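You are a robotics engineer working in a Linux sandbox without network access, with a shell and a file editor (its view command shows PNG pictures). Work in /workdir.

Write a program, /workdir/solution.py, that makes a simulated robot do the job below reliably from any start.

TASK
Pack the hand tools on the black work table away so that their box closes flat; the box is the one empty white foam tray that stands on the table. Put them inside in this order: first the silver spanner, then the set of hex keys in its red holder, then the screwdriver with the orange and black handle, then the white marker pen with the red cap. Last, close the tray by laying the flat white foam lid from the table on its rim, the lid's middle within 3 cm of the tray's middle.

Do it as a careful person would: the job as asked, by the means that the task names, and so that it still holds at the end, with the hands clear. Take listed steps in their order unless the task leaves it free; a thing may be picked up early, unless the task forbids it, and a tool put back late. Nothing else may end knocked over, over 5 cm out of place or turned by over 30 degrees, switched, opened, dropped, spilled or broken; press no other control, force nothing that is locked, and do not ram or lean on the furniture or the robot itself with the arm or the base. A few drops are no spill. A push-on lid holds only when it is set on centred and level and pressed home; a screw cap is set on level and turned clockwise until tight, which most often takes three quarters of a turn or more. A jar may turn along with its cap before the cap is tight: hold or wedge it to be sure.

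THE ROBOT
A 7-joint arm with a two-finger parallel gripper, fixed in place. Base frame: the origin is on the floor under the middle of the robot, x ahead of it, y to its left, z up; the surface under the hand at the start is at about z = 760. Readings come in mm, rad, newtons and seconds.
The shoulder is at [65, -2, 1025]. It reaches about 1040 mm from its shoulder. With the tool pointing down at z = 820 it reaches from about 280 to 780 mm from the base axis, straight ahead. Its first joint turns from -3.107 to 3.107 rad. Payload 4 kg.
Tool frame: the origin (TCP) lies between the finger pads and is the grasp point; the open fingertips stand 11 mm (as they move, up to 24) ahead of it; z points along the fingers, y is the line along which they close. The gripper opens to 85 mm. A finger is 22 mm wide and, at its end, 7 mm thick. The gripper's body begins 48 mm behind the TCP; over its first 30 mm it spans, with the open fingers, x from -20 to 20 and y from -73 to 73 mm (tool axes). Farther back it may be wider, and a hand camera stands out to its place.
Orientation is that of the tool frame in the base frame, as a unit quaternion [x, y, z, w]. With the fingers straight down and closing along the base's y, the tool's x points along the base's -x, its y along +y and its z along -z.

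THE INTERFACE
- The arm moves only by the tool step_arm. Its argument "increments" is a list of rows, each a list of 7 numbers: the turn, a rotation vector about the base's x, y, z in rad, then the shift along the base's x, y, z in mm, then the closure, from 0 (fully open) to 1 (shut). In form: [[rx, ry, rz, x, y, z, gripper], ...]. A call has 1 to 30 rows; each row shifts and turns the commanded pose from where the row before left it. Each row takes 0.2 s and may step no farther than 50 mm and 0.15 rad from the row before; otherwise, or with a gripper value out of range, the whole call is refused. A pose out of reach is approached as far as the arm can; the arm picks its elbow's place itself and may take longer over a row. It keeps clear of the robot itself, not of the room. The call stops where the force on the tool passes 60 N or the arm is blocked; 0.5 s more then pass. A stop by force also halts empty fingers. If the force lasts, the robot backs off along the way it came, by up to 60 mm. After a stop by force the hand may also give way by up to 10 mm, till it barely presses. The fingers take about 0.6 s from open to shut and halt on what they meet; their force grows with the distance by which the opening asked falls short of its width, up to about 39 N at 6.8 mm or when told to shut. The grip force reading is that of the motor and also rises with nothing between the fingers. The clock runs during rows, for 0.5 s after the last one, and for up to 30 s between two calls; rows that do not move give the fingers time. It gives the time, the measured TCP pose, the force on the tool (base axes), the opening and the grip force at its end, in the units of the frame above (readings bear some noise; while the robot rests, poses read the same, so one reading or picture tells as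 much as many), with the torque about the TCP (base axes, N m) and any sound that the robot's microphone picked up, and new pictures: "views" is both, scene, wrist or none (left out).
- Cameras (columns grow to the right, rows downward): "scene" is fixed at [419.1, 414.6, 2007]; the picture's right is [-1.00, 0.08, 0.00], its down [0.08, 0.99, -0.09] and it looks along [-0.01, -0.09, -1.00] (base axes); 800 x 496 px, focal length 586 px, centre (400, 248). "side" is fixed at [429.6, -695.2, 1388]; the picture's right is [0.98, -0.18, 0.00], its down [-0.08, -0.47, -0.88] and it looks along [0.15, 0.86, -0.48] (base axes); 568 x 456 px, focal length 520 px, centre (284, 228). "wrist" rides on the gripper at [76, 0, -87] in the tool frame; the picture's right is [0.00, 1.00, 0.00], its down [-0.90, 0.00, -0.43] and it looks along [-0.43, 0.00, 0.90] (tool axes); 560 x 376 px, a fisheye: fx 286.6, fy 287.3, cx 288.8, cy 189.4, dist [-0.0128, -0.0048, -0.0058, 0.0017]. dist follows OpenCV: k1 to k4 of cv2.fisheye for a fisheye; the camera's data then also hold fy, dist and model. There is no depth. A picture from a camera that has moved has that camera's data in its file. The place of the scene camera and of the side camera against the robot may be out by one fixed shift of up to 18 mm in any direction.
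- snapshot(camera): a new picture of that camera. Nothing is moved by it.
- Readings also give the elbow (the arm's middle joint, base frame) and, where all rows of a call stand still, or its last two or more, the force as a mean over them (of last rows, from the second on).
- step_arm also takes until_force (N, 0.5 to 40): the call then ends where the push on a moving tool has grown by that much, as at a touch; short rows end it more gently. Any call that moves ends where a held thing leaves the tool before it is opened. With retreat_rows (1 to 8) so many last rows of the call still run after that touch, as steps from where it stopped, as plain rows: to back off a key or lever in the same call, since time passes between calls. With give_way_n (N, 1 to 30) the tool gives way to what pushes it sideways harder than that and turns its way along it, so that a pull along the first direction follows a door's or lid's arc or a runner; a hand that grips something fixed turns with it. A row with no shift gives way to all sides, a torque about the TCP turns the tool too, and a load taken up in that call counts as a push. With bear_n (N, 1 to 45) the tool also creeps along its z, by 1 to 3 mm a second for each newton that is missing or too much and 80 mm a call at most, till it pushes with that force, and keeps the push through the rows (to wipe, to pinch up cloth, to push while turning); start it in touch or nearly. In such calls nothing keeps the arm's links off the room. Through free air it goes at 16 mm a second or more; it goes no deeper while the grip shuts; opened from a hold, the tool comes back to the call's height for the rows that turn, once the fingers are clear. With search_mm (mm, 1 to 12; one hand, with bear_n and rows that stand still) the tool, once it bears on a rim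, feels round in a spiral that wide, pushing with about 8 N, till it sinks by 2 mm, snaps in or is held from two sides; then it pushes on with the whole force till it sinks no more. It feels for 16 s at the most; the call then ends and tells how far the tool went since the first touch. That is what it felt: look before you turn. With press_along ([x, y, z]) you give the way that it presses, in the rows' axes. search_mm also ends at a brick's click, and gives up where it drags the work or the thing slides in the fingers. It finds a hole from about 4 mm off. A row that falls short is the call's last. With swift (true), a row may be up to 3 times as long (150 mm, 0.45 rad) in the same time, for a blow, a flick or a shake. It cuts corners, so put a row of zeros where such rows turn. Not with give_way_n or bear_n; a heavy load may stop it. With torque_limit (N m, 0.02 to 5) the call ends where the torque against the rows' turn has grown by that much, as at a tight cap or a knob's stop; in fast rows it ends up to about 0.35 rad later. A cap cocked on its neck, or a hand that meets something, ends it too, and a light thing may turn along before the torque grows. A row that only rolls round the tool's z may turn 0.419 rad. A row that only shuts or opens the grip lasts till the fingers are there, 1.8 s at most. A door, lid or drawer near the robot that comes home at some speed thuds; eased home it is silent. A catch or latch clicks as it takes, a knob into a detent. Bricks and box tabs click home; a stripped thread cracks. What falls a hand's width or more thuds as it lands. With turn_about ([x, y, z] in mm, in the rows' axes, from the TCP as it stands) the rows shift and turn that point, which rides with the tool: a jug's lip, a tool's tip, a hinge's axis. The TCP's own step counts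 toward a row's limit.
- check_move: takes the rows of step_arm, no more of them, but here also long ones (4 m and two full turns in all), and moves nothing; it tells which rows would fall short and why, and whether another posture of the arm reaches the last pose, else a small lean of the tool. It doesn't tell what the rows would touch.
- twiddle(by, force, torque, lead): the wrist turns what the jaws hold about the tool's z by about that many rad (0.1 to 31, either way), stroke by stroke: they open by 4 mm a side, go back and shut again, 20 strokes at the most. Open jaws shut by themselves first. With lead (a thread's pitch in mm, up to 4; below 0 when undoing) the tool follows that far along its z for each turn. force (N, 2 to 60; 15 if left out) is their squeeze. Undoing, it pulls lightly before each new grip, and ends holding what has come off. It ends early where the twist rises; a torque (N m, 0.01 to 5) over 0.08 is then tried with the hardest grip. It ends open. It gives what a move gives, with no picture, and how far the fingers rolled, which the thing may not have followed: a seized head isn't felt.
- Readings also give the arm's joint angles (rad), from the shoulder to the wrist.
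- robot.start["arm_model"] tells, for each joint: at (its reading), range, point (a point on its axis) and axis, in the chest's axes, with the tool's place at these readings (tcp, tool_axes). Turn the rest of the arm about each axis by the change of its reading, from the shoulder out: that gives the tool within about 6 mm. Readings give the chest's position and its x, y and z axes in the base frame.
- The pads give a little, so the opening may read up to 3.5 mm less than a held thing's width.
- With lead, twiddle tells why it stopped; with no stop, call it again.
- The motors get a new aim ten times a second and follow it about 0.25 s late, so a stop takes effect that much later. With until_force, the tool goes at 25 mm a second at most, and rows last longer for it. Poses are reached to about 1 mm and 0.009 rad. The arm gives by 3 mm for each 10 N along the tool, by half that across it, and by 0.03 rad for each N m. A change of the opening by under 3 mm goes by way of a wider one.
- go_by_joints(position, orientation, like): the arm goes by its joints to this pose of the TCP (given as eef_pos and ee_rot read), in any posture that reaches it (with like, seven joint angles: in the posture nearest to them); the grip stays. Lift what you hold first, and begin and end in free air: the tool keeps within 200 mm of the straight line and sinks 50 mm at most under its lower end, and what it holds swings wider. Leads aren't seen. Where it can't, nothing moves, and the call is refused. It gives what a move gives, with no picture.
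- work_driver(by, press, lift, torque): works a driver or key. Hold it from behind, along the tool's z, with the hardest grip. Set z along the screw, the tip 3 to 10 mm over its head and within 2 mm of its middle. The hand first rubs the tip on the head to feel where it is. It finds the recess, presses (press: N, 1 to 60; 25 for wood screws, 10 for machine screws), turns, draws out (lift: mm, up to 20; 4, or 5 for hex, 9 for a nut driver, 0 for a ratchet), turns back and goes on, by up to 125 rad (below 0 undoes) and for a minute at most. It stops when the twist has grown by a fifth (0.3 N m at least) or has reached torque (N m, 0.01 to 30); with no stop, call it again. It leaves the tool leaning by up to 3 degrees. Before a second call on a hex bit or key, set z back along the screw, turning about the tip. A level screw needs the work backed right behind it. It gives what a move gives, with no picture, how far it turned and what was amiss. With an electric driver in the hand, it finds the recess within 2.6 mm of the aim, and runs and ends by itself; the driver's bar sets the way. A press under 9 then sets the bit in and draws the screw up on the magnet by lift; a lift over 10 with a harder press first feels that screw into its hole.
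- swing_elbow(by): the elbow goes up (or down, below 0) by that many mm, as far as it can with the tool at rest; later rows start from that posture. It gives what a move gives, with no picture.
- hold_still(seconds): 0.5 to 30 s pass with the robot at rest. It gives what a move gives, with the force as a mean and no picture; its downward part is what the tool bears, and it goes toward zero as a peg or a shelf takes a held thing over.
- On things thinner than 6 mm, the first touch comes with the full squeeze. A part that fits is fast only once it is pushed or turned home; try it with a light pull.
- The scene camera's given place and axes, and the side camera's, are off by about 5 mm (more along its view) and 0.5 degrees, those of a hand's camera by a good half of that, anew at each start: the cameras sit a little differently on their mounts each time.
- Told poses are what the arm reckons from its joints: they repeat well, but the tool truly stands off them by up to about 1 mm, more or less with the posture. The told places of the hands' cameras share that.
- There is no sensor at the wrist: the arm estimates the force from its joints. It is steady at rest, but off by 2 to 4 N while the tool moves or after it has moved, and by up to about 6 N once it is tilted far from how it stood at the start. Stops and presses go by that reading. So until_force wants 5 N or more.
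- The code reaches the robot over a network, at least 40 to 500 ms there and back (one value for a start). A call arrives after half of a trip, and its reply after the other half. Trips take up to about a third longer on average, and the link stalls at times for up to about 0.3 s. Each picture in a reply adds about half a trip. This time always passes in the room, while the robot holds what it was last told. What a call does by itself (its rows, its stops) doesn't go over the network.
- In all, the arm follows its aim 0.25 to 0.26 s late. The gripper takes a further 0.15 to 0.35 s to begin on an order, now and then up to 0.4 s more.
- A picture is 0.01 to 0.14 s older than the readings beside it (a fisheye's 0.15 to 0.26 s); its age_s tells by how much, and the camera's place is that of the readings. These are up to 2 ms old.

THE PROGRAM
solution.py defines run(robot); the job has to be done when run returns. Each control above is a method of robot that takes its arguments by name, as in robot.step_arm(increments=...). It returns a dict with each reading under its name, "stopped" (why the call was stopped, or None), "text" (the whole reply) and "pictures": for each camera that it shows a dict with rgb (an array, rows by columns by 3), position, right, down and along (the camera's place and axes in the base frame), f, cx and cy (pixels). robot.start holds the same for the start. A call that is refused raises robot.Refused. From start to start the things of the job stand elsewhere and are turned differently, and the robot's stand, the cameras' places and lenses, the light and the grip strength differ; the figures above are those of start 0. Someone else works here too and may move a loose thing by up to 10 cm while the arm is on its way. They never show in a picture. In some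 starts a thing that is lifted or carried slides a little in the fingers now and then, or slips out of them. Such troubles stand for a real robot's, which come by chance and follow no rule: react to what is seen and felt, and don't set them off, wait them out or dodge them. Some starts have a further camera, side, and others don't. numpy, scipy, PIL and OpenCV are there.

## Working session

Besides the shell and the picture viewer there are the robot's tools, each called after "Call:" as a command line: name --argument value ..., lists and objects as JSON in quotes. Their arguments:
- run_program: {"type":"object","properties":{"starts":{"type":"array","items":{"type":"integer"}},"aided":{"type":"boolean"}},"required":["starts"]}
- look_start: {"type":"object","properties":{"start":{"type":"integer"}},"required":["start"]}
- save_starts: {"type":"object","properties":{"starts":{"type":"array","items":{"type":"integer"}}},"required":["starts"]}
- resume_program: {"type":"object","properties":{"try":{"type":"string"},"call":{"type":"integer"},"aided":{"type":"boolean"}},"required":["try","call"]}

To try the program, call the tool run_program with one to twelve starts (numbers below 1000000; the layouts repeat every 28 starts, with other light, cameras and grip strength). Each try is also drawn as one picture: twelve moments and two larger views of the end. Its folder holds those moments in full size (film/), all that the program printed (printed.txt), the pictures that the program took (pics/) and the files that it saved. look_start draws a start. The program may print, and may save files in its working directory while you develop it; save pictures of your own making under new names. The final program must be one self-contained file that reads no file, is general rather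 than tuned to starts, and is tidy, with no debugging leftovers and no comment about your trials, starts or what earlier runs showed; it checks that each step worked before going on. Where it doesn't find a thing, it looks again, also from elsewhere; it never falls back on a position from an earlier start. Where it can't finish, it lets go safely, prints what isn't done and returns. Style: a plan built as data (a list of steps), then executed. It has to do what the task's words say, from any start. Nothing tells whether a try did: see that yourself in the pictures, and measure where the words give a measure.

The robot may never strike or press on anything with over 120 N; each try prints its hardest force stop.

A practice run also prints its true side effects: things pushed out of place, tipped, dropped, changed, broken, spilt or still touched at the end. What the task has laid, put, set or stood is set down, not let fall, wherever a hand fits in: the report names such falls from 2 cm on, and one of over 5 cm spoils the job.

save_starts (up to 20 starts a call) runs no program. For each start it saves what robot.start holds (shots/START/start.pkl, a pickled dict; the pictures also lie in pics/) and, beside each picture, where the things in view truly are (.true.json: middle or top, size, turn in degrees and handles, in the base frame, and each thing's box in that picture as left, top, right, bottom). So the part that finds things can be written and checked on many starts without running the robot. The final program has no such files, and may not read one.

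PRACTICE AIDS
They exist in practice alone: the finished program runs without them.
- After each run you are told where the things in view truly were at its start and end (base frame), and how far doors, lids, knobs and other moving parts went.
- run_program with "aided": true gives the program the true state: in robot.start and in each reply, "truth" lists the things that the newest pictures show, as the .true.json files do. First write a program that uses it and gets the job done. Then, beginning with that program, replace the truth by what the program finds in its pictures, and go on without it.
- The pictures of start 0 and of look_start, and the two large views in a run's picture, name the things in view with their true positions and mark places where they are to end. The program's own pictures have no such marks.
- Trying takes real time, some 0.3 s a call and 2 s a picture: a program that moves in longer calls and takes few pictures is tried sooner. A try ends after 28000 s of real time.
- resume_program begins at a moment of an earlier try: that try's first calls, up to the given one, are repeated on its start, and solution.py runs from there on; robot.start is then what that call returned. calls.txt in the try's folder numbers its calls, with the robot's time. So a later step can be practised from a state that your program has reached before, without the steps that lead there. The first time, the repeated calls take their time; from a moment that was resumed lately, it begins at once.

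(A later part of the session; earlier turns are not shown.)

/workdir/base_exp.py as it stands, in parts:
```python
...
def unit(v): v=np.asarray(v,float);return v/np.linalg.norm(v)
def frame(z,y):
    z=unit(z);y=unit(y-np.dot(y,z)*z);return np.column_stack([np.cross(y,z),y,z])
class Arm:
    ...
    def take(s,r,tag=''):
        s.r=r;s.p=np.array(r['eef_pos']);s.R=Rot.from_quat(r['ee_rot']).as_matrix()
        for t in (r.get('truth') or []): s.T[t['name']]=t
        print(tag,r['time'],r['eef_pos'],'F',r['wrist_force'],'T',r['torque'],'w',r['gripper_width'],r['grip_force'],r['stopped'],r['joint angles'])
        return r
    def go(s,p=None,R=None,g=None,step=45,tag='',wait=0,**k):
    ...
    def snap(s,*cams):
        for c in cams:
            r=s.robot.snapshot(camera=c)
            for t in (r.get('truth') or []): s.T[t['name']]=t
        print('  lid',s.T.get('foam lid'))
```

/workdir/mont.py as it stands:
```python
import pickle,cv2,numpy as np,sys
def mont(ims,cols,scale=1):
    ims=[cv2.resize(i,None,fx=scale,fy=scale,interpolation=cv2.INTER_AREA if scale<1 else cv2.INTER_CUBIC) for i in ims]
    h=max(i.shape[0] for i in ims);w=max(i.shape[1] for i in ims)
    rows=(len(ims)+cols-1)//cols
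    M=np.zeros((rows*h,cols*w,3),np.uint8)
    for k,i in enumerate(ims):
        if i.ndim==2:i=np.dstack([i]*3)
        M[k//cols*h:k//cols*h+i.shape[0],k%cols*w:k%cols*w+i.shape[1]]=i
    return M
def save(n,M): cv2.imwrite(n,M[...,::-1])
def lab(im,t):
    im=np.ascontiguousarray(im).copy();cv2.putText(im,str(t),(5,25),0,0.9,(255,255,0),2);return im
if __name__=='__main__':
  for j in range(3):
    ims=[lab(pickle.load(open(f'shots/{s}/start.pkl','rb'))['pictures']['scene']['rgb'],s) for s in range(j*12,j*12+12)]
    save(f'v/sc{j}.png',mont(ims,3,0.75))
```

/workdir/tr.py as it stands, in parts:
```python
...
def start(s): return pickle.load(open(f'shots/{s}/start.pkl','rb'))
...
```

View /workdir/runs/003_start0/film.png

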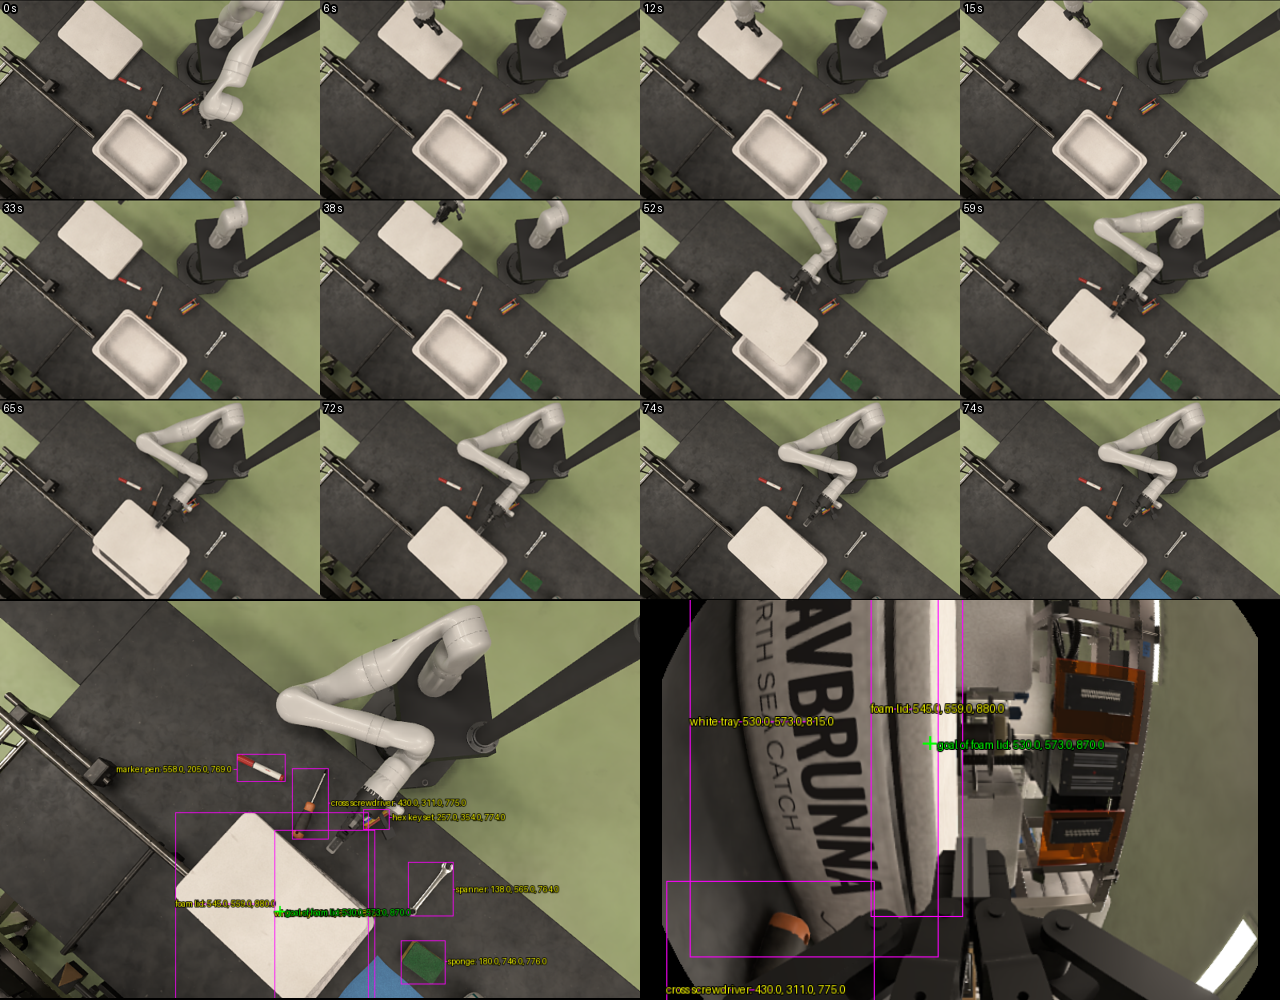

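```bash
cd /workdir; cat > kin_exp.py <<'E'
def rodrigues(a,t):
    K=np.array([[0,-a[2],a[1]],[a[2],0,-a[0]],[-a[1],a[0],0]])
    return np.eye(3)+np.sin(t)*K+(1-np.cos(t))*K@K
class Kin:
    def __init__(s,st):
        m=st['arm_model'];c=np.array(st['chest position'])
        s.at=np.array(m['at']);s.rng=np.array(m['range']);s.pt=np.array(m['point'])+c
        s.ax=np.array([unit(a) for a in m['axis']]);s.tcp=np.array(m['tcp'])+c;s.R0=np.array(m['tool_axes']).T
    def fk(s,q):
        R=np.eye(3);t=np.zeros(3);P=[];A=[]
        for i in range(7):
            P.append(R@s.pt[i]+t);A.append(R@s.ax[i])
            Q=rodrigues(s.ax[i],q[i]-s.at[i]);t=t+R@(s.pt[i]-Q@s.pt[i]);R=R@Q
        return R@s.tcp+t,R@s.R0,np.array(P),np.array(A)
    def ik(s,q,p,R,n=30,w=np.ones(7)):
        q=np.array(q,float)
        for _ in range(n):
            x,Q,P,A=s.fk(q)
            e=np.r_[(p-x)/300,Rot.from_matrix(R@Q.T).as_rotvec()]
            if np.abs(e).max()<5e-4:break
            J=np.vstack([np.cross(A,x-P).T/300,A.T])*w
            d=w*(J.T@np.linalg.solve(J@J.T+1e-3*np.eye(6),e))
            q+=d*min(1,.2/np.abs(d).max())
        return q,np.abs(e).max()
E
cat base_exp.py kin_exp.py > ke.py; python3 -c "
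from ke import *;from tr import *
np.set_printoptions(precision=3,suppress=True)
k=Kin(start(0))
for a,b in [([-1.401, 1.276, -0.714, 1.616, -0.935, 1.122, -2.187],[-1.344, 1.585, -0.614, 1.414, -0.853, 1.155, -2.053]),([-1.248, 1.607, -0.684, 1.452, -0.927, 1.012, -2.005],[-1.295, 1.293, -0.806, 1.658, -1.028, 0.955, -2.145]),([-1.295, 1.293, -0.806, 1.658, -1.028, 0.955, -2.145],[-0.822, 1.747, -1.093, 2.531, -2.574, 0.998, -0.138]),([0.061, 1.993, -1.203, 2.332, -2.585, 1.674, 0.045],[0.072, 2.059, -1.096, 2.491, -2.445, 1.847, 0.136])]:
  p0,R0,_,_=k.fk(a);p1,R1,P,_=k.fk(b);q=a
  for t in np.linspace(0,1,12): q,e=k.ik(q,p0+(p1-p0)*t,R1)
  print(p0,p1,P[3]);print(q);print(np.array(b))
print(k.fk(np.zeros(7)))
"
```

```text
[ 556.502 -195.634  922.992] [ 556.664 -195.351  772.202] [ 148.394 -411.403 1022.405]
[-1.346  1.587 -0.618  1.414 -0.848  1.152 -2.056]
[-1.344  1.585 -0.614  1.414 -0.853  1.155 -2.053]
[ 607.655 -146.072  771.31 ] [ 612.121 -139.163  932.17 ] [ 162.932 -390.055 1144.513]
[-1.294  1.291 -0.803  1.658 -1.031  0.957 -2.143]
[-1.295  1.293 -0.806  1.658 -1.028  0.955 -2.145]
[ 612.121 -139.163  932.17 ] [492.151 215.881 924.739] [ 336.332 -310.091  956.536]
[-0.721  1.569 -0.915  2.534 -2.418  1.158 -0.392]
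[-0.822  1.747 -1.093  2.531 -2.574  0.998 -0.138]
[423.211 433.439 877.321] [380.934 391.132 878.44 ] [433.988  18.169 832.38 ]
[ 0.069  2.064 -1.1    2.491 -2.444  1.842  0.142]
[ 0.072  2.059 -1.096  2.491 -2.445  1.847  0.136]
(array([  60.034,    1.295, 2069.336]), array([[-1.,  0.,  0.],
       [-0., -1., -0.],
       [ 0., -0.,  1.]]), array([[  60.1  ,    0.   ,  896.3  ],
       [  60.082,   -5.412, 1024.7  ],
       [  60.067,  -11.73 , 1235.101],
       [  60.079,   -5.343, 1445.429],
       [  60.096,    1.003, 1653.851],
       [  60.066,    1.237, 1759.835],
       [  60.057,    1.318, 1927.235]]), array([[ 0.,  0.,  1.],
       [-0.,  1.,  0.],
       [-0., -0., -1.],
       [ 0.,  1.,  0.],
       [-0., -0., -1.],
       [-0.,  1., -0.],
       [-0.,  0., -1.]]))
```

```bash
cd /workdir; cat base_exp.py kin_exp.py > solution.py; cat >> solution.py <<'E'
def run(robot):
    a=Arm(robot);k=Kin(robot.start)
    u=unit([1,-1,0]);v=unit([1,1,0])
    L=np.array(a.T['foam lid']['centre']);ve=340
    W={700:23,628:21.5,694:20,788:18.5}[int(L[0])]
    Rd=frame(-Z,-v)
    p=L-v*60-u*40;p[2]=1000
    a.go([400,250,1050],frame(-Z,u))
    a.go(p,Rd,tag='above');a.snap('wrist','side')
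    p[2]=810;a.go(p,Rd)
    r=a.go(p-Z*30,Rd,step=1.5,until_force=6,tag='touch')
    a.go(wait=2,tag='still')
    a.go(a.p-v*(L@v-137.5-ve+75),step=10,tag='drag');a.snap('scene','wrist')
    a.go(a.p+Z*150,Rd)
    L=np.array(a.T['foam lid']['centre'])
    Rh=frame(v,Z)
    g=L-v*(137.5-14)
    pre=g-v*80
    a.go(pre+Z*200,Rd,g=0.3)
    r=a.take(robot.go_by_joints(position=list(pre+Z*150),orientation=list(Rot.from_matrix(Rh).as_quat())),'joints')
    a.go(pre,Rh);a.snap('wrist','side')
    a.go(g,Rh,step=15);a.snap('wrist');a.go(g=1-W/85,tag='close %s'%W);a.snap('wrist','side')
    a.go(a.p+Z*60,step=15,wait=3,tag='lift');a.snap('wrist','side')
    a.go(a.p+Z*100+v*50,step=25,wait=10,tag='lift');a.snap('side')
    a.go(g+Z*10,Rh,step=25,tag='carry')
    a.go(g,Rh,step=3,until_force=6,tag='down')
    a.go(g=0.4,tag='open');a.go(a.p-v*60,step=15)
E
```

```text
(no output)
```

Call:
run_program --starts '[0,9,12,13]' --aided true

```text
start 0: the program ran to its end; ended at 43 s after 30 calls; force stops 0; side effects: none; picture: runs/004_start0/film.png
truly, at the start (base frame, mm): spanner middle [138.0, 565.0, 764.0], turned -134.0 degrees; tray near top [530.0, 573.0, 781.0], turned -45.0 degrees; hex key set middle [257.0, 354.0, 774.0], turned -151.0 degrees; cross screwdriver middle [430.0, 311.0, 775.0], turned -118.0 degrees; marker pen middle [558.0, 205.0, 769.0], turned -30.0 degrees; foam lid middle [700.0, -52.0, 773.0], turned -45.0 degrees; rim of the white tray top [530.0, 573.0, 870.0], turned -44.0 degrees; white tray middle [530.0, 573.0, 815.0], turned -45.0 degrees
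truly, at the end (base frame, mm): spanner middle [138.0, 565.0, 764.0], turned -134.0 degrees; tray near top [530.0, 573.0, 781.0], turned -45.0 degrees; hex key set middle [257.0, 354.0, 774.0], turned -151.0 degrees; cross screwdriver middle [430.0, 311.0, 775.0], turned -118.0 degrees; marker pen middle [558.0, 205.0, 769.0], turned -30.0 degrees; foam lid middle [662.0, -89.0, 773.0], turned -44.0 degrees; rim of the white tray top [530.0, 573.0, 870.0], turned -44.0 degrees
 973. ] 19.4 [518.5, -233.2, 973.3] F [-0.5, -0.6, -0.7] T [-0.03, 0.1, 0.0] w 60.1 0.1 None [-0.016, 0.634, 0.82, 1.379, -0.468, 1.332, 0.065]
joints 26.2 [518.2, -233.8, 922.4] F [0.7, 1.0, -0.6] T [-0.19, 0.32, 0.34] w 60.1 0.0 None [-1.258, 1.152, -0.286, 1.571, -1.134, 1.496, -2.065]
 [ 518.1 -233.9  773. ] 27.6 [518.0, -233.7, 773.6] F [2.3, -0.2, 0.2] T [-0.3, 0.23, 0.94] w 60.1 0.1 None [-1.234, 1.485, -0.248, 1.377, -1.096, 1.478, -1.934]
  lid {'name': 'foam lid', 'centre': [662.0, -90.0, 773.0], 'size': [400.0, 275.0, 26.0], 'yaw': -44.0, 'tilt': 0, 'foot_top_z': [760.0, 786.0]}
 [ 574.7 -177.3  773. ] 29.6 [574.3, -177.5, 773.0] F [1.6, -0.1, 0.6] T [-0.47, 0.17, 0.61] w 60.1 0.0 None [-1.124, 1.482, -0.309, 1.445, -1.194, 1.353, -1.874]
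  lid {'name': 'foam lid', 'centre': [662.0, -90.0, 773.0], 'size': [400.0, 275.0, 26.0], 'yaw': -44.0, 'tilt': 0, 'foot_top_z': [760.0, 786.0]}
close 23 [ 574.3 -177.5  773. ] 31.1 [574.6, -177.3, 773.0] F [1.5, 0.2, 0.8] T [-0.5, 0.08, 0.5] w 25.3 6.8 None [-1.124, 1.482, -0.309, 1.447, -1.196, 1.351, -1.874]
  lid {'name': 'foam lid', 'centre': [662.0, -90.0, 773.0], 'size': [400.0, 275.0, 26.0], 'yaw': -44.0, 'tilt': 0, 'foot_top_z': [760.0, 785.0]}
lift [ 574.6 -177.3  833. ] 33.3 [575.0, -177.7, 832.9] F [0.4, -1.2, -1.6] T [-0.23, 0.05, 0.43] w 25.3 6.3 None [-1.134, 1.346, -0.325, 1.546, -1.216, 1.346, -1.913]
  lid {'name': 'foam lid', 'centre': [662.0, -90.0, 833.0], 'size': [400.0, 275.0, 26.0], 'yaw': -44.0, 'tilt': 0, 'foot_top_z': [820.0, 845.0]}
lift [ 610.4 -142.3  932.9] 37.1 [609.9, -141.4, 932.9] F [0.9, 0.5, 0.1] T [-0.52, 0.3, 0.32] w 25.3 5.4 None [-1.087, 1.136, -0.412, 1.67, -1.316, 1.269, -1.998]
  lid {'name': 'foam lid', 'centre': [697.0, -54.0, 932.0], 'size': [400.0, 275.0, 26.0], 'yaw': -44.0, 'tilt': 0, 'foot_top_z': [919.0, 945.0]}
carry [ 574.7 -177.3  783. ] 39.2 [575.1, -178.1, 783.1] F [2.0, -1.1, -1.3] T [-0.29, 0.03, 0.69] w 25.3 6.2 None [-1.121, 1.457, -0.304, 1.463, -1.204, 1.358, -1.88]
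down [ 574.7 -177.3  773. ] 40.5 [574.6, -176.5, 773.1] F [1.0, -0.6, -1.4] T [-0.17, -0.01, 0.48] w 25.3 6.7 None [-1.119, 1.482, -0.3, 1.447, -1.204, 1.361, -1.874]
open [ 574.6 -176.5  773.1] 41.7 [574.6, -176.6, 773.2] F [0.7, -0.4, -1.4] T [-0.19, -0.1, 0.54] w 50.8 0.1 None [-1.119, 1.482, -0.3, 1.447, -1.204, 1.361, -1.874]
 [ 532.2 -219.   773.2] 43.3 [531.9, -219.2, 773.5] F [1.2, 0.5, 1.0] T [-0.4, 0.46, 0.46] w 50.8 0.1 None [-1.206, 1.48, -0.26, 1.403, -1.121, 1.443, -1.916]

start 9: the program ran to its end; ended at 43 s after 30 calls; force stops 1, the hardest at 60 N; side effects: none; picture: runs/004_start9/film.png
truly, at the start (base frame, mm): spanner middle [28.0, 614.0, 764.0], turned 149.0 degrees; tray near top [495.0, 608.0, 781.0], turned -45.0 degrees; hex key set middle [257.0, 503.0, 774.0], turned -140.0 degrees; cross screwdriver middle [383.0, 337.0, 775.0], turned 50.0 degrees; marker pen middle [436.0, 238.0, 769.0], turned -140.0 degrees; foam lid middle [628.0, 86.0, 773.0], turned -45.0 degrees; rim of the white tray top [495.0, 608.0, 870.0], turned -44.0 degrees; white tray middle [495.0, 608.0, 815.0], turned -45.0 degrees
truly, at the end (base frame, mm): spanner middle [28.0, 614.0, 764.0], turned 149.0 degrees; tray near top [495.0, 608.0, 781.0], turned -45.0 degrees; hex key set middle [257.0, 503.0, 774.0], turned -140.0 degrees; cross screwdriver middle [383.0, 337.0, 775.0], turned 50.0 degrees; marker pen middle [436.0, 238.0, 769.0], turned -140.0 degrees; foam lid middle [573.0, 43.0, 773.0], turned -42.0 degrees; rim of the white tray top [495.0, 608.0, 870.0], turned -44.0 degrees
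.986, 0.906, -1.792]
 [454.1 -80.9 773. ] 26.6 [453.8, -80.1, 772.7] F [-2.3, -2.5, -0.1] T [0.19, 0.11, 0.04] w 60.2 0.1 None [1.574, -1.597, 2.595, 1.941, -0.848, 0.909, -1.667]
  lid {'name': 'foam lid', 'centre': [598.0, 63.0, 773.0], 'size': [400.0, 275.0, 26.0], 'yaw': -43.0, 'tilt': 0, 'foot_top_z': [760.0, 785.0]}
 [510.7 -24.3 773. ] 28.8 [505.0, -31.3, 767.0] F [-17.4, -12.1, -6.2] T [-0.21, 0.59, 0.16] w 63.7 7.5 None [1.667, -1.681, 2.471, 1.983, -1.0, 0.705, -1.562]
  lid {'name': 'foam lid', 'centre': [598.0, 63.0, 773.0], 'size': [400.0, 275.0, 26.0], 'yaw': -43.0, 'tilt': 0, 'foot_top_z': [760.0, 785.0]}
close 21.5 [505.  -31.3 767. ] 30.2 [500.3, -36.1, 768.0] F [-7.2, -8.4, 2.6] T [0.2, -0.03, 0.3] w 36.5 1.1 stopped in row 1: the force on the tool passed its limit at 60 N (the readings are from after the stop); the commanded pose is now the measured one [1.658, -1.655, 2.48, 1.993, -0.991, 0.703, -1.573]
  lid {'name': 'foam lid', 'centre': [597.0, 63.0, 773.0], 'size': [400.0, 275.0, 26.0], 'yaw': -43.0, 'tilt': 0, 'foot_top_z': [760.0, 785.0]}
lift [500.3 -36.1 828. ] 32.7 [500.7, -36.0, 826.0] F [-0.8, -1.7, -0.1] T [0.14, 0.03, 0.16] w 25.6 15.3 None [1.628, -1.555, 2.396, 2.101, -1.059, 0.656, -1.59]
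  lid {'name': 'foam lid', 'centre': [598.0, 65.0, 823.0], 'size': [400.0, 275.0, 26.0], 'yaw': -43.0, 'tilt': 1, 'foot_top_z': [808.0, 838.0]}
lift [ 5.361e+02 -6.000e-01  9.260e+02] 36.7 [535.4, -0.2, 925.9] F [-0.8, -3.2, -2.6] T [0.37, -0.11, 0.21] w 25.6 15.2 None [1.689, -1.408, 2.149, 2.231, -1.375, 0.513, -1.534]
  lid {'name': 'foam lid', 'centre': [633.0, 101.0, 923.0], 'size': [400.0, 275.0, 26.0], 'yaw': -43.0, 'tilt': 1, 'foot_top_z': [908.0, 938.0]}
carry [510.7 -24.3 783. ] 38.7 [511.3, -24.6, 785.6] F [0.7, -4.9, 3.6] T [0.27, 0.03, 0.46] w 25.3 14.7 None [1.674, -1.679, 2.44, 2.0, -1.016, 0.705, -1.559]
down [510.7 -24.3 773. ] 39.9 [511.0, -24.6, 785.6] F [-0.7, -3.6, 1.8] T [0.12, 0.21, 0.38] w 25.3 15.1 stopped in row 3: the force on the tool changed by as much as was asked; the commanded pose now lies on the row's line, as far along as the tool got [1.672, -1.677, 2.438, 2.002, -1.014, 0.702, -1.562]
open [511.  -24.6 785.6] 41.1 [511.9, -23.6, 789.7] F [-0.8, -3.0, 7.0] T [0.32, -0.03, 0.21] w 52.5 0.1 None [1.672, -1.679, 2.433, 2.004, -1.014, 0.705, -1.56]
 [469.5 -66.  789.7] 42.6 [468.9, -67.1, 785.6] F [-0.5, -2.3, -0.1] T [0.27, 0.11, 0.28] w 51.5 0.1 None [1.583, -1.602, 2.538, 1.981, -0.888, 0.838, -1.655]

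start 12: the program ran to its end; ended at 46 s after 30 calls; force stops 1, the hardest at 84 N; side effects: none; picture: runs/004_start12/film.png
truly, at the start (base frame, mm): spanner middle [185.0, 437.0, 764.0], turned -11.0 degrees; tray near top [530.0, 573.0, 781.0], turned -45.0 degrees; hex key set middle [272.0, 306.0, 774.0], turned -116.0 degrees; cross screwdriver middle [452.0, 287.0, 775.0], turned 76.0 degrees; marker pen middle [512.0, 36.0, 769.0], turned 123.0 degrees; foam lid middle [694.0, 127.0, 773.0], turned -45.0 degrees; rim of the white tray top [530.0, 573.0, 870.0], turned -44.0 degrees
truly, at the end (base frame, mm): spanner middle [185.0, 437.0, 764.0], turned -11.0 degrees; tray near top [530.0, 573.0, 781.0], turned -45.0 degrees; hex key set middle [272.0, 306.0, 774.0], turned -116.0 degrees; cross screwdriver middle [452.0, 287.0, 775.0], turned 76.0 degrees; marker pen middle [497.0, 22.0, 770.0], turned 140.0 degrees; foam lid middle [651.0, 90.0, 773.0], turned -42.0 degrees; rim of the white tray top [530.0, 573.0, 870.0], turned -44.0 degrees
d', 'centre': [652.0, 91.0, 773.0], 'size': [400.0, 275.0, 26.0], 'yaw': -42.0, 'tilt': 0, 'foot_top_z': [760.0, 785.0]}
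 [564.7   3.7 773. ] 28.7 [548.2, -14.9, 770.3] F [-39.3, -26.6, 7.4] T [-0.95, 0.69, -0.34] w 72.1 10.1 None [-0.635, 1.415, 0.093, 1.937, -1.712, 1.649, -1.375]
  lid {'name': 'foam lid', 'centre': [652.0, 91.0, 773.0], 'size': [400.0, 275.0, 26.0], 'yaw': -42.0, 'tilt': 0, 'foot_top_z': [760.0, 785.0]}
close 20 [548.2 -14.9 770.3] 34.5 [548.2, -14.9, 770.2] F [-39.0, -26.5, 7.6] T [-0.9, 0.76, -0.36] w 72.1 9.7 None [-0.635, 1.414, 0.093, 1.937, -1.712, 1.648, -1.377]
  lid {'name': 'foam lid', 'centre': [652.0, 91.0, 773.0], 'size': [400.0, 275.0, 26.0], 'yaw': -42.0, 'tilt': 0, 'foot_top_z': [760.0, 785.0]}
lift [548.2 -14.9 830.2] 36.5 [548.3, -15.4, 768.1] F [-1.5, 0.5, 3.0] T [-0.31, 0.19, -0.17] w 67.2 1.1 stopped in row 5: the arm was blocked (hand on something outside); the commanded pose is now the measured one [-0.641, 1.3, 0.079, 1.997, -1.709, 1.475, -1.426]
  lid {'name': 'foam lid', 'centre': [652.0, 91.0, 773.0], 'size': [400.0, 275.0, 26.0], 'yaw': -42.0, 'tilt': 0, 'foot_top_z': [760.0, 785.0]}
lift [583.7  20.  868.1] 38.5 [549.3, -15.4, 775.1] F [-11.4, -4.5, 6.8] T [-0.75, 0.47, -0.13] w 59.7 5.8 stopped in row 5: the arm was blocked (hand on something outside); the commanded pose is now the measured one [-0.606, 1.119, 0.056, 2.091, -1.756, 1.236, -1.515]
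  lid {'name': 'foam lid', 'centre': [651.0, 90.0, 773.0], 'size': [400.0, 275.0, 26.0], 'yaw': -42.0, 'tilt': 0, 'foot_top_z': [760.0, 785.0]}
carry [564.7   3.7 783. ] 39.9 [542.5, -24.0, 782.3] F [-8.3, -4.3, 11.5] T [-0.55, 0.07, 0.07] w 26.9 6.4 stopped in row 3: the force on the tool passed its limit at 84 N (the readings are from after the stop); the commanded pose is now the measured one [-0.698, 1.222, 0.028, 2.054, -1.693, 1.367, -1.452]
down [564.7   3.7 773. ] 40.7 [543.3, -24.1, 788.3] F [-3.2, 0.6, 8.9] T [-0.48, 0.27, -0.21] w 58.8 0.1 stopped in row 1: the force on the tool changed by as much as was asked; the commanded pose now lies on the row's line, as far along as the tool got [-0.703, 1.215, 0.023, 2.054, -1.686, 1.374, -1.454]
open [543.3 -24.1 788.3] 43.8 [543.5, -24.2, 791.9] F [-0.1, 1.3, 6.1] T [-0.33, 0.1, -0.23] w 54.4 0.1 None [-0.707, 1.211, 0.023, 2.054, -1.681, 1.379, -1.456]
 [501.1 -66.6 791.9] 46.3 [501.3, -66.2, 785.0] F [0.6, 4.3, 1.4] T [-0.23, 0.01, -0.44] w 54.4 1.6 None [-0.815, 1.227, 0.096, 2.047, -1.545, 1.429, -1.443]

start 13: the program ran to its end; ended at 56 s after 30 calls; force stops 0; side effects: none; picture: runs/004_start13/film.png
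truly, at the start (base frame, mm): spanner middle [90.0, 624.0, 764.0], turned -87.0 degrees; tray near top [530.0, 573.0, 781.0], turned -45.0 degrees; hex key set middle [249.0, 448.0, 774.0], turned -132.0 degrees; cross screwdriver middle [339.0, 383.0, 775.0], turned -136.0 degrees; marker pen middle [513.0, 258.0, 769.0], turned -167.0 degrees; foam lid middle [788.0, -57.0, 773.0], turned -45.0 degrees; rim of the white tray top [530.0, 573.0, 870.0], turned -44.0 degrees
truly, at the end (base frame, mm): spanner middle [90.0, 624.0, 764.0], turned -87.0 degrees; tray near top [530.0, 573.0, 781.0], turned -45.0 degrees; hex key set middle [249.0, 448.0, 774.0], turned -132.0 degrees; cross screwdriver middle [339.0, 383.0, 775.0], turned -136.0 degrees; marker pen middle [513.0, 258.0, 769.0], turned -167.0 degrees; foam lid middle [731.0, -96.0, 773.0], turned -38.0 degrees; rim of the white tray top [530.0, 573.0, 870.0], turned -44.0 degrees
.391, -0.227]
joints 30.9 [593.5, -235.3, 922.7] F [1.8, 2.1, 2.0] T [-0.24, 0.36, 0.3] w 59.8 0.1 None [-0.911, 1.168, 0.099, 1.419, -1.477, 1.737, -2.11]
 [ 593.1 -234.9  773. ] 32.6 [592.8, -235.2, 773.3] F [3.5, 2.9, 1.8] T [-0.04, 0.27, 0.37] w 59.8 0.1 None [-0.915, 1.492, 0.098, 1.22, -1.491, 1.719, -1.986]
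  lid {'name': 'foam lid', 'centre': [737.0, -91.0, 773.0], 'size': [400.0, 275.0, 26.0], 'yaw': -38.0, 'tilt': 0, 'foot_top_z': [760.0, 786.0]}
 [ 649.7 -178.3  773. ] 36.0 [648.7, -178.7, 773.8] F [-1.7, 1.3, 0.9] T [0.03, 0.03, 0.04] w 60.5 0.2 None [-0.792, 1.473, 0.056, 1.265, -1.58, 1.618, -1.979]
  lid {'name': 'foam lid', 'centre': [737.0, -91.0, 773.0], 'size': [400.0, 275.0, 26.0], 'yaw': -38.0, 'tilt': 0, 'foot_top_z': [760.0, 786.0]}
close 18.5 [ 648.7 -178.7  773.8] 38.9 [646.1, -183.1, 773.9] F [-6.1, -3.5, 4.6] T [-0.12, 0.31, 0.07] w 25.2 22.4 None [-0.799, 1.473, 0.059, 1.264, -1.574, 1.621, -1.977]
  lid {'name': 'foam lid', 'centre': [737.0, -93.0, 773.0], 'size': [400.0, 275.0, 26.0], 'yaw': -38.0, 'tilt': 0, 'foot_top_z': [760.0, 786.0]}
lift [ 646.1 -183.1  833.9] 42.5 [649.8, -177.9, 833.0] F [0.9, 2.0, 2.5] T [-0.33, 0.41, 0.05] w 25.2 22.5 None [-0.796, 1.339, 0.044, 1.368, -1.569, 1.609, -2.007]
  lid {'name': 'foam lid', 'centre': [741.0, -87.0, 832.0], 'size': [400.0, 275.0, 26.0], 'yaw': -38.0, 'tilt': 0, 'foot_top_z': [819.0, 845.0]}
lift [ 685.2 -142.5  933. ] 47.7 [684.7, -141.9, 933.5] F [1.4, 2.0, 0.6] T [-0.04, 0.2, -0.01] w 25.2 22.4 None [-0.721, 1.126, 0.012, 1.473, -1.625, 1.541, -2.115]
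  lid {'name': 'foam lid', 'centre': [776.0, -51.0, 932.0], 'size': [400.0, 275.0, 26.0], 'yaw': -38.0, 'tilt': 0, 'foot_top_z': [919.0, 946.0]}
carry [ 649.7 -178.3  783. ] 50.9 [650.3, -178.0, 785.1] F [0.5, 2.9, 5.7] T [-0.19, 0.37, 0.21] w 25.2 22.2 None [-0.798, 1.457, 0.04, 1.274, -1.573, 1.616, -1.979]
down [ 649.7 -178.3  773. ] 52.5 [649.8, -178.8, 784.7] F [1.5, 2.9, 1.9] T [-0.08, 0.2, 0.12] w 24.8 21.9 stopped in row 3: the force on the tool changed by as much as was asked; the commanded pose now lies on the row's line, as far along as the tool got [-0.801, 1.463, 0.037, 1.269, -1.569, 1.62, -1.981]
open [ 649.8 -178.8  784.7] 54.0 [651.5, -178.1, 787.2] F [3.7, 3.2, 5.1] T [-0.2, 0.18, 0.05] w 51.3 0.0 None [-0.801, 1.459, 0.033, 1.269, -1.573, 1.62, -1.981]
 [ 609.1 -220.5  787.2] 55.9 [607.8, -220.7, 784.7] F [0.9, 2.1, 2.2] T [-0.1, 0.1, 0.03] w 50.7 0.0 None [-0.89, 1.466, 0.073, 1.25, -1.499, 1.689, -1.99]
```

```bash
cd /workdir; ls runs; for d in $(ls -d runs/* | tail -4); do echo $d; grep -A1 -E '^(touch|still|drag)' $d/printed.txt | cut -c1-150; done
```

```text
003_start0
004_start0
004_start12
004_start13
004_start9
runs/004_start0
touch [629.3 -66.1 780. ] 12.7 [629.6, -66.1, 796.7] F [-0.7, 0.1, 0.8] T [-0.23, -0.1, 0.26] w 85.1 0.2 stopped in row 12: the force on the tool chan
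still [629.6 -66.1 796.7] 14.6 [629.7, -66.1, 796.6] F [-1.2, 0.0, 2.4] T [-0.24, -0.09, 0.2] w 85.1 0.8 None [0.246, 0.958, 0.71, 1.365, -0.658, 1.05
drag [ 590.3 -105.5  796.6] 16.4 [589.9, -105.7, 796.7] F [1.3, 1.4, 3.7] T [0.12, 0.19, 0.01] w 85.1 0.4 None [0.188, 0.895, 0.698, 1.508, -0.653, 0.
  lid {'name': 'foam lid', 'centre': [662.0, -90.0, 773.0], 'size': [400.0, 275.0, 26.0], 'yaw': -44.0, 'tilt': 0, 'foot_top_z': [760.0, 786.0]}
runs/004_start12
touch [623.3 112.9 780. ] 12.2 [623.0, 113.3, 796.6] F [-0.6, -0.1, 2.6] T [-0.04, -0.17, 0.11] w 85.2 0.6 stopped in row 12: the force on the tool ch
still [623.  113.3 796.6] 13.4 [623.0, 113.3, 796.6] F [-0.5, 0.1, 2.1] T [-0.09, -0.13, 0.09] w 85.2 0.1 None [0.464, 0.911, 0.511, 1.361, -0.485, 0.
drag [497.1 -12.6 796.6] 17.6 [497.2, -12.5, 796.9] F [0.8, 1.9, -0.9] T [-0.23, -0.02, -0.06] w 85.2 0.0 None [0.293, 0.677, 0.476, 1.887, -0.469, 0.
  lid {'name': 'foam lid', 'centre': [652.0, 91.0, 773.0], 'size': [400.0, 275.0, 26.0], 'yaw': -42.0, 'tilt': 0, 'foot_top_z': [760.0, 785.0]}
runs/004_start13
touch [717.3 -71.1 780. ] 14.8 [717.0, -70.8, 797.0] F [1.8, 0.0, 1.7] T [-0.06, 0.34, -0.1] w 85.3 0.1 stopped in row 13: the force on the tool chang
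still [717.  -70.8 797. ] 16.3 [717.2, -70.9, 797.1] F [2.2, -0.7, 1.9] T [0.03, 0.37, -0.05] w 85.3 0.3 None [0.007, 1.082, 0.318, 0.89, -0.302, 1.20
drag [ 636.3 -151.8  797.1] 19.7 [636.3, -151.2, 796.8] F [2.5, 0.5, -0.5] T [-0.12, 0.33, -0.15] w 85.3 0.0 None [-0.112, 0.927, 0.298, 1.248, -0.288
  lid {'name': 'foam lid', 'centre': [737.0, -91.0, 773.0], 'size': [400.0, 275.0, 26.0], 'yaw': -38.0, 'tilt': 0, 'foot_top_z': [760.0, 785.0]}
runs/004_start9
touch [557.3  71.9 780. ] 12.1 [557.8, 72.6, 796.1] F [-0.8, -0.2, 1.5] T [0.17, -0.1, -0.03] w 85.1 0.3 stopped in row 12: the force on the tool chan
still [557.8  72.6 796.1] 13.4 [557.8, 72.6, 796.2] F [-0.7, -0.3, 1.1] T [0.14, -0.11, -0.03] w 85.1 0.1 None [0.56, 0.836, 0.7, 1.653, -0.656, 0.901
drag [4.854e+02 2.000e-01 7.962e+02] 16.2 [484.3, -0.7, 796.3] F [-2.3, -0.8, 0.6] T [0.21, -0.36, -0.03] w 85.1 0.1 None [0.456, 0.705, 0.679, 1.939,
  lid {'name': 'foam lid', 'centre': [598.0, 63.0, 773.0], 'size': [400.0, 275.0, 26.0], 'yaw': -43.0, 'tilt': 0, 'foot_top_z': [760.0, 785.0]}
```

```bash
cd /workdir; cat base_exp.py kin_exp.py > solution.py; cat >> solution.py <<'E'
def run(robot):
    import sys;sys.stdout=open('log.txt','w',buffering=1)
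    a=Arm(robot);k=Kin(robot.start)
    u=unit([1,-1,0]);v=unit([1,1,0])
    L=np.array(a.T['foam lid']['centre']);ve=340
    a.go([400,250,1050],frame(-Z,u))
    a.go([450,0,1100],frame(-Z,-v))
    X=np.array([1.,0,0]);Y=np.array([0,1.,0])
    a.go([490,-300,1080],frame(-Z,-Y));a.snap('side','wrist')
    a.go(g=.7);a.snap('wrist')
    a.go([490,-300,1080],frame(-Z,-X),g=0);a.snap('side')
    a.go(g=.45);a.snap('side','wrist')
    a.go(g=1);a.snap('side','wrist')
    Rd=frame(-Z,-v)
    p=L.copy();p[2]=1000
    a.go(p,Rd,g=0,tag='above')
    p[2]=810;a.go(p,Rd)
    r=a.go(p-Z*30,Rd,step=1.5,until_force=6,tag='touch')
    a.go(a.p-Z*3,wait=2,tag='still')
    a.go(a.p+v*120,step=10,tag='drag');a.snap('scene')
    a.go(a.p,Rot.from_rotvec(Z*.5).as_matrix()@Rd,tag='twist');a.snap('scene')
    a.go(a.p,Rd,tag='twist');a.snap('scene')
    a.go(a.p-v*195,step=10,tag='drag');a.snap('scene')
    a.go(a.p-u*200,step=10,tag='drag');a.snap('scene')
    a.go(a.p+Z*150,Rd)
    L=np.array(a.T['foam lid']['centre']);y=np.radians(a.T['foam lid']['yaw']);lu=np.array([np.cos(y),np.sin(y),0]);lv=np.cross(Z,lu)
    d=unit(v-u*.8)
    Rh=frame(d,-Z)
    if Rh[:,0]@v>0:Rh=frame(d,Z)
    g=L-lv*(137.5-25)+lu*(200-25)-d*11
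    pre=g-d*60
    a.go(pre+Z*200,Rd,g=0.4)
    r=a.take(robot.go_by_joints(position=list(pre+Z*150),orientation=list(Rot.from_matrix(Rh).as_quat())),'joints')
    a.go(pre,Rh);a.snap('wrist','side')
    a.go(g,Rh,step=5,until_force=8);a.snap('wrist');a.go(g=1-21.5/85,tag='close');a.snap('wrist','side')
    a.go(a.p+Z*60,step=15,wait=3,tag='lift');a.snap('wrist','side')
    a.go(a.p+Z*100+v*50,step=25,wait=10,tag='lift');a.snap('side')
    a.go(g+Z*10,Rh,step=25,tag='carry');a.snap('side')
    a.go(g,Rh,step=3,until_force=6,tag='down')
    a.go(g=0.4,tag='open');a.go(a.p-d*60,step=15)
E
```

```text
(no output)
```

Call:
run_program --starts '[0]' --aided true

```text
start 0: the program ran to its end; ended at 73 s after 50 calls; force stops 0; side effects: lid on the floor; picture: runs/005_start0/film.png
truly, at the start (base frame, mm): spanner middle [138.0, 565.0, 764.0], turned -134.0 degrees; tray near top [530.0, 573.0, 781.0], turned -45.0 degrees; hex key set middle [257.0, 354.0, 774.0], turned -151.0 degrees; cross screwdriver middle [430.0, 311.0, 775.0], turned -118.0 degrees; marker pen middle [558.0, 205.0, 769.0], turned -30.0 degrees; foam lid middle [700.0, -52.0, 773.0], turned -45.0 degrees; rim of the white tray top [530.0, 573.0, 870.0], turned -44.0 degrees; white tray middle [530.0, 573.0, 815.0], turned -45.0 degrees
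truly, at the end (base frame, mm): spanner middle [138.0, 565.0, 764.0], turned -134.0 degrees; tray near top [530.0, 573.0, 781.0], turned -45.0 degrees; hex key set middle [257.0, 354.0, 774.0], turned -151.0 degrees; cross screwdriver middle [430.0, 311.0, 775.0], turned -118.0 degrees; marker pen middle [558.0, 205.0, 769.0], turned -30.0 degrees; foam lid middle [388.0, -325.0, 13.0], turned -63.0 degrees; rim of the white tray top [530.0, 573.0, 870.0], turned -44.0 degrees
```

```bash
cd /workdir; d=$(ls -d runs/* | tail -1); ls $d $d/pics/*.png; sed "s/'size'.*'yaw'/yaw/; s/'name': 'foam lid', //" $(find $d -name log.txt) | cut -c1-190; python3 -c "
from mont import *;import glob
f=sorted(glob.glob('$d/pics/*side.png'))[1:5]+sorted(glob.glob('$d/pics/*wrist.png'))[1:]
save('v/a.png',mont([cv2.imread(x)[...,::-1] for x in f],3))"
```

```text
runs/005_start0/pics/000_scene.png
runs/005_start0/pics/000_side.png
runs/005_start0/pics/000_wrist.png
runs/005_start0/pics/005_side.png
runs/005_start0/pics/006_wrist.png
runs/005_start0/pics/008_wrist.png
runs/005_start0/pics/011_side.png
runs/005_start0/pics/013_side.png
runs/005_start0/pics/014_wrist.png
runs/005_start0/pics/016_side.png
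runs/005_start0/pics/017_wrist.png
runs/005_start0/pics/025_scene.png
runs/005_start0/pics/027_scene.png
runs/005_start0/pics/029_scene.png
runs/005_start0/pics/031_scene.png
runs/005_start0/pics/033_scene.png
runs/005_start0/pics/039_wrist.png
runs/005_start0/pics/040_side.png
runs/005_start0/pics/043_wrist.png
runs/005_start0/pics/045_wrist.png
runs/005_start0/pics/046_side.png
runs/005_start0/pics/048_wrist.png
runs/005_start0/pics/049_side.png
runs/005_start0/pics/052_side.png
runs/005_start0/pics/054_side.png

runs/005_start0:
calls.txt
film
film.png
log.txt
pics
printed.txt
solution.py
start 0.0 [244.5, 389.6, 1065.5] F [0.0, 0.0, 0.0] T [0.0, 0.0, 0.0] w 85.1 0.0 None [1.094, 0.291, -0.042, 1.449, 0.012, 1.4, 2.005]
 [ 400.  250. 1050.] 4.0 [399.7, 249.9, 1050.5] F [-0.8, -0.7, 0.9] T [-0.05, 0.03, 0.16] w 85.1 0.1 None [0.955, 0.288, 0.438, 1.524, -0.124, 1.363, 0.279]
 [ 450.    0. 1100.] 6.9 [449.8, 0.1, 1098.9] F [0.8, 0.2, 1.0] T [-0.09, 0.25, 0.25] w 85.1 0.0 None [0.67, 0.22, 0.859, 1.506, -0.164, 1.489, -0.59]
 [ 490. -300. 1080.] 8.9 [489.5, -300.0, 1080.9] F [-1.7, -0.1, 0.7] T [-0.22, -0.27, 0.17] w 85.1 0.1 None [-0.506, 0.522, 0.208, 1.052, -0.106, 1.578, 0.688]
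  lid {'centre': [700.0, -52.0, 773.0], yaw: -45.0, 'tilt': 0, 'foot_top_z': [760.0, 785.0]}
 [ 489.5 -300.  1080.9] 10.5 [489.3, -299.9, 1080.4] F [-1.7, -0.5, 1.4] T [0.03, -0.24, 0.15] w 25.5 0.1 None [-0.503, 0.518, 0.209, 1.059, -0.105, 1.573, 0.682]
  lid {'centre': [700.0, -52.0, 773.0], yaw: -45.0, 'tilt': 0, 'foot_top_z': [760.0, 785.0]}
 [ 490. -300. 1080.] 13.5 [490.7, -299.0, 1080.1] F [-1.1, -0.6, 1.4] T [-0.13, -0.15, 0.39] w 84.7 0.0 None [-0.337, 0.55, 0.536, 1.056, -0.271, 1.606, -0.778]
  lid {'centre': [700.0, -52.0, 773.0], yaw: -45.0, 'tilt': 0, 'foot_top_z': [760.0, 785.0]}
 [ 490.7 -299.  1080.1] 14.8 [490.9, -299.2, 1080.7] F [-1.9, 0.1, 1.7] T [-0.35, -0.1, 0.25] w 46.9 0.1 None [-0.337, 0.55, 0.536, 1.052, -0.269, 1.607, -0.777]
  lid {'centre': [700.0, -52.0, 773.0], yaw: -45.0, 'tilt': 0, 'foot_top_z': [760.0, 785.0]}
 [ 490.9 -299.2 1080.7] 16.4 [490.8, -299.2, 1080.8] F [-1.7, 0.0, 1.9] T [-0.27, -0.11, 0.21] w 0.0 26.6 None [-0.337, 0.55, 0.536, 1.052, -0.269, 1.607, -0.777]
  lid {'centre': [700.0, -52.0, 773.0], yaw: -45.0, 'tilt': 0, 'foot_top_z': [760.0, 785.0]}
above [ 700.  -52. 1000.] 18.8 [699.8, -52.3, 999.5] F [-1.3, -0.4, -0.1] T [-0.01, -0.13, 0.24] w 85.1 0.1 None [0.005, 0.892, 0.305, 0.628, -0.236, 1.639, -0.611]
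 [700. -52. 810.] 20.4 [700.1, -52.1, 810.9] F [-1.5, 0.6, 0.4] T [-0.13, -0.16, 0.21] w 85.1 0.0 None [0.038, 1.014, 0.3, 0.997, -0.279, 1.166, -0.548]
touch [700. -52. 780.] 23.5 [699.7, -51.7, 796.8] F [-0.9, 0.4, 1.0] T [-0.08, 0.0, 0.3] w 85.1 0.2 stopped in row 13: the force on the tool changed by as much as was asked; the commanded po
still [699.7 -51.7 793.8] 24.7 [700.1, -51.8, 796.6] F [-1.5, 0.5, 5.1] T [-0.17, 0.12, 0.22] w 85.1 0.1 None [0.04, 1.03, 0.297, 1.011, -0.281, 1.134, -0.546]
drag [785.   33.1 796.6] 27.7 [785.4, 32.4, 796.8] F [0.9, -1.0, 4.4] T [-0.15, -0.04, 0.26] w 85.6 0.1 None [0.077, 1.351, 0.307, 0.253, -0.298, 1.546, -0.785]
  lid {'centre': [779.0, 26.0, 773.0], yaw: -45.0, 'tilt': 0, 'foot_top_z': [760.0, 785.0]}
twist [785.4  32.4 796.8] 29.3 [785.5, 33.1, 797.2] F [-0.6, -0.9, 4.7] T [0.0, -0.1, 0.18] w 85.6 0.6 None [0.068, 1.367, 0.269, 0.213, -0.264, 1.571, -0.298]
  lid {'centre': [776.0, 27.0, 773.0], yaw: -44.0, 'tilt': 0, 'foot_top_z': [760.0, 785.0]}
twist [785.5  33.1 797.2] 30.8 [785.6, 33.3, 797.0] F [1.9, -2.1, 5.4] T [0.26, 0.12, -0.04] w 85.6 0.9 None [0.077, 1.349, 0.295, 0.257, -0.288, 1.543, -0.785]
  lid {'centre': [775.0, 28.0, 773.0], yaw: -45.0, 'tilt': 0, 'foot_top_z': [760.0, 785.0]}
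drag [ 647.7 -104.6  797. ] 35.5 [648.3, -103.7, 796.3] F [-0.4, 1.5, 7.5] T [0.09, -0.2, 0.16] w 86.0 1.0 None [-0.038, 0.925, 0.284, 1.251, -0.274, 0.997, -0.422]
  lid {'centre': [639.0, -108.0, 773.0], yaw: -45.0, 'tilt': 0, 'foot_top_z': [760.0, 785.0]}
drag [506.9  37.7 796.3] 40.2 [506.3, 35.6, 796.2] F [0.6, -3.3, 7.2] T [0.35, -0.13, -0.16] w 86.0 1.3 None [0.269, 0.668, 0.283, 1.847, -0.284, 0.661, -0.602]
  lid {'centre': [496.0, 30.0, 773.0], yaw: -45.0, 'tilt': 0, 'foot_top_z': [760.0, 785.0]}
 [506.3  35.6 946.2] 41.7 [504.4, 37.3, 942.6] F [-1.0, -0.8, -0.8] T [0.01, -0.26, 0.23] w 85.1 0.0 None [0.33, 0.435, 0.36, 1.674, -0.171, 1.068, -0.702]
 [ 530.4 -241.9  973. ] 43.6 [530.2, -242.0, 972.6] F [-2.4, -1.0, 1.2] T [0.22, -0.1, 0.19] w 51.3 0.0 None [-0.255, 0.595, 0.396, 1.304, -0.227, 1.293, -0.129]
joints 52.1 [530.8, -242.1, 922.5] F [2.1, 0.3, 0.0] T [-0.48, 0.44, 0.78] w 51.3 0.0 None [-1.086, 1.634, -1.096, 0.508, -0.237, 2.059, -2.82]
 [ 530.4 -241.9  773. ] 53.3 [529.6, -242.4, 881.5] F [0.2, -0.9, 1.3] T [-0.55, 0.3, 0.43] w 51.3 0.1 None [-1.086, 1.745, -1.319, 0.461, -0.003, 2.056, -2.838]
  lid {'centre': [494.0, 32.0, 773.0], yaw: -45.0, 'tilt': 0, 'foot_top_z': [760.0, 786.0]}
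 [ 537.  -182.2  773. ] 59.1 [537.5, -181.3, 773.0] F [1.0, -0.6, -1.7] T [-0.15, 0.08, 0.48] w 51.3 0.0 None [-1.065, 1.881, -1.225, 0.557, 0.037, 1.897, -2.67]
  lid {'centre': [417.0, -43.0, 532.0], yaw: -44.0, 'tilt': 78, 'foot_top_z': [384.0, 681.0]}
close [ 537.5 -181.3  773. ] 60.4 [537.3, -182.1, 773.1] F [0.5, -0.5, -2.2] T [-0.02, 0.16, 0.46] w 21.1 0.0 None [-1.059, 1.88, -1.223, 0.546, 0.037, 1.908, -2.67]
  lid {'centre': [388.0, -325.0, 13.0], yaw: -63.0, 'tilt': 180, 'foot_top_z': [0.0, 25.0]}
lift [ 537.3 -182.1  833.1] 62.6 [537.0, -181.9, 833.5] F [0.8, 0.0, -0.3] T [-0.24, 0.13, 0.43] w 21.1 0.1 None [-1.126, 1.787, -1.26, 0.714, 0.014, 1.831, -2.761]
  lid {'centre': [388.0, -325.0, 13.0], yaw: -63.0, 'tilt': 180, 'foot_top_z': [0.0, 25.0]}
lift [ 572.4 -146.5  933.5] 66.3 [572.6, -146.4, 933.3] F [0.2, -0.8, 0.0] T [-0.57, 0.11, 0.47] w 21.1 0.1 None [-1.107, 1.642, -1.319, 0.864, -0.079, 1.698, -2.902]
  lid {'centre': [388.0, -325.0, 13.0], yaw: -63.0, 'tilt': 180, 'foot_top_z': [0.0, 25.0]}
carry [ 537.  -182.2  783. ] 68.6 [537.0, -182.3, 782.6] F [-0.6, 1.0, -0.1] T [-0.08, 0.22, 0.37] w 21.1 0.0 None [-1.073, 1.864, -1.225, 0.578, 0.03, 1.894, -2.683]
  lid {'centre': [388.0, -325.0, 13.0], yaw: -63.0, 'tilt': 180, 'foot_top_z': [0.0, 25.0]}
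down [ 537.  -182.2  773. ] 70.0 [537.1, -182.7, 773.5] F [1.6, 0.7, 1.4] T [-0.59, 0.35, 0.8] w 21.1 0.1 None [-1.049, 1.88, -1.218, 0.525, 0.031, 1.925, -2.667]
open [ 537.1 -182.7  773.5] 71.2 [537.2, -182.4, 773.5] F [1.9, 1.0, 1.5] T [-0.58, 0.32, 0.79] w 51.3 0.0 None [-1.049, 1.881, -1.218, 0.525, 0.031, 1.925, -2.667]
 [ 530.6 -242.   773.5] 72.5 [531.4, -221.1, 772.5] F [2.5, -0.6, 0.0] T [-0.41, 0.27, 0.67] w 51.3 0.1 None [-1.016, 1.861, -1.016, 0.346, -0.159, 2.051, -2.621]
```

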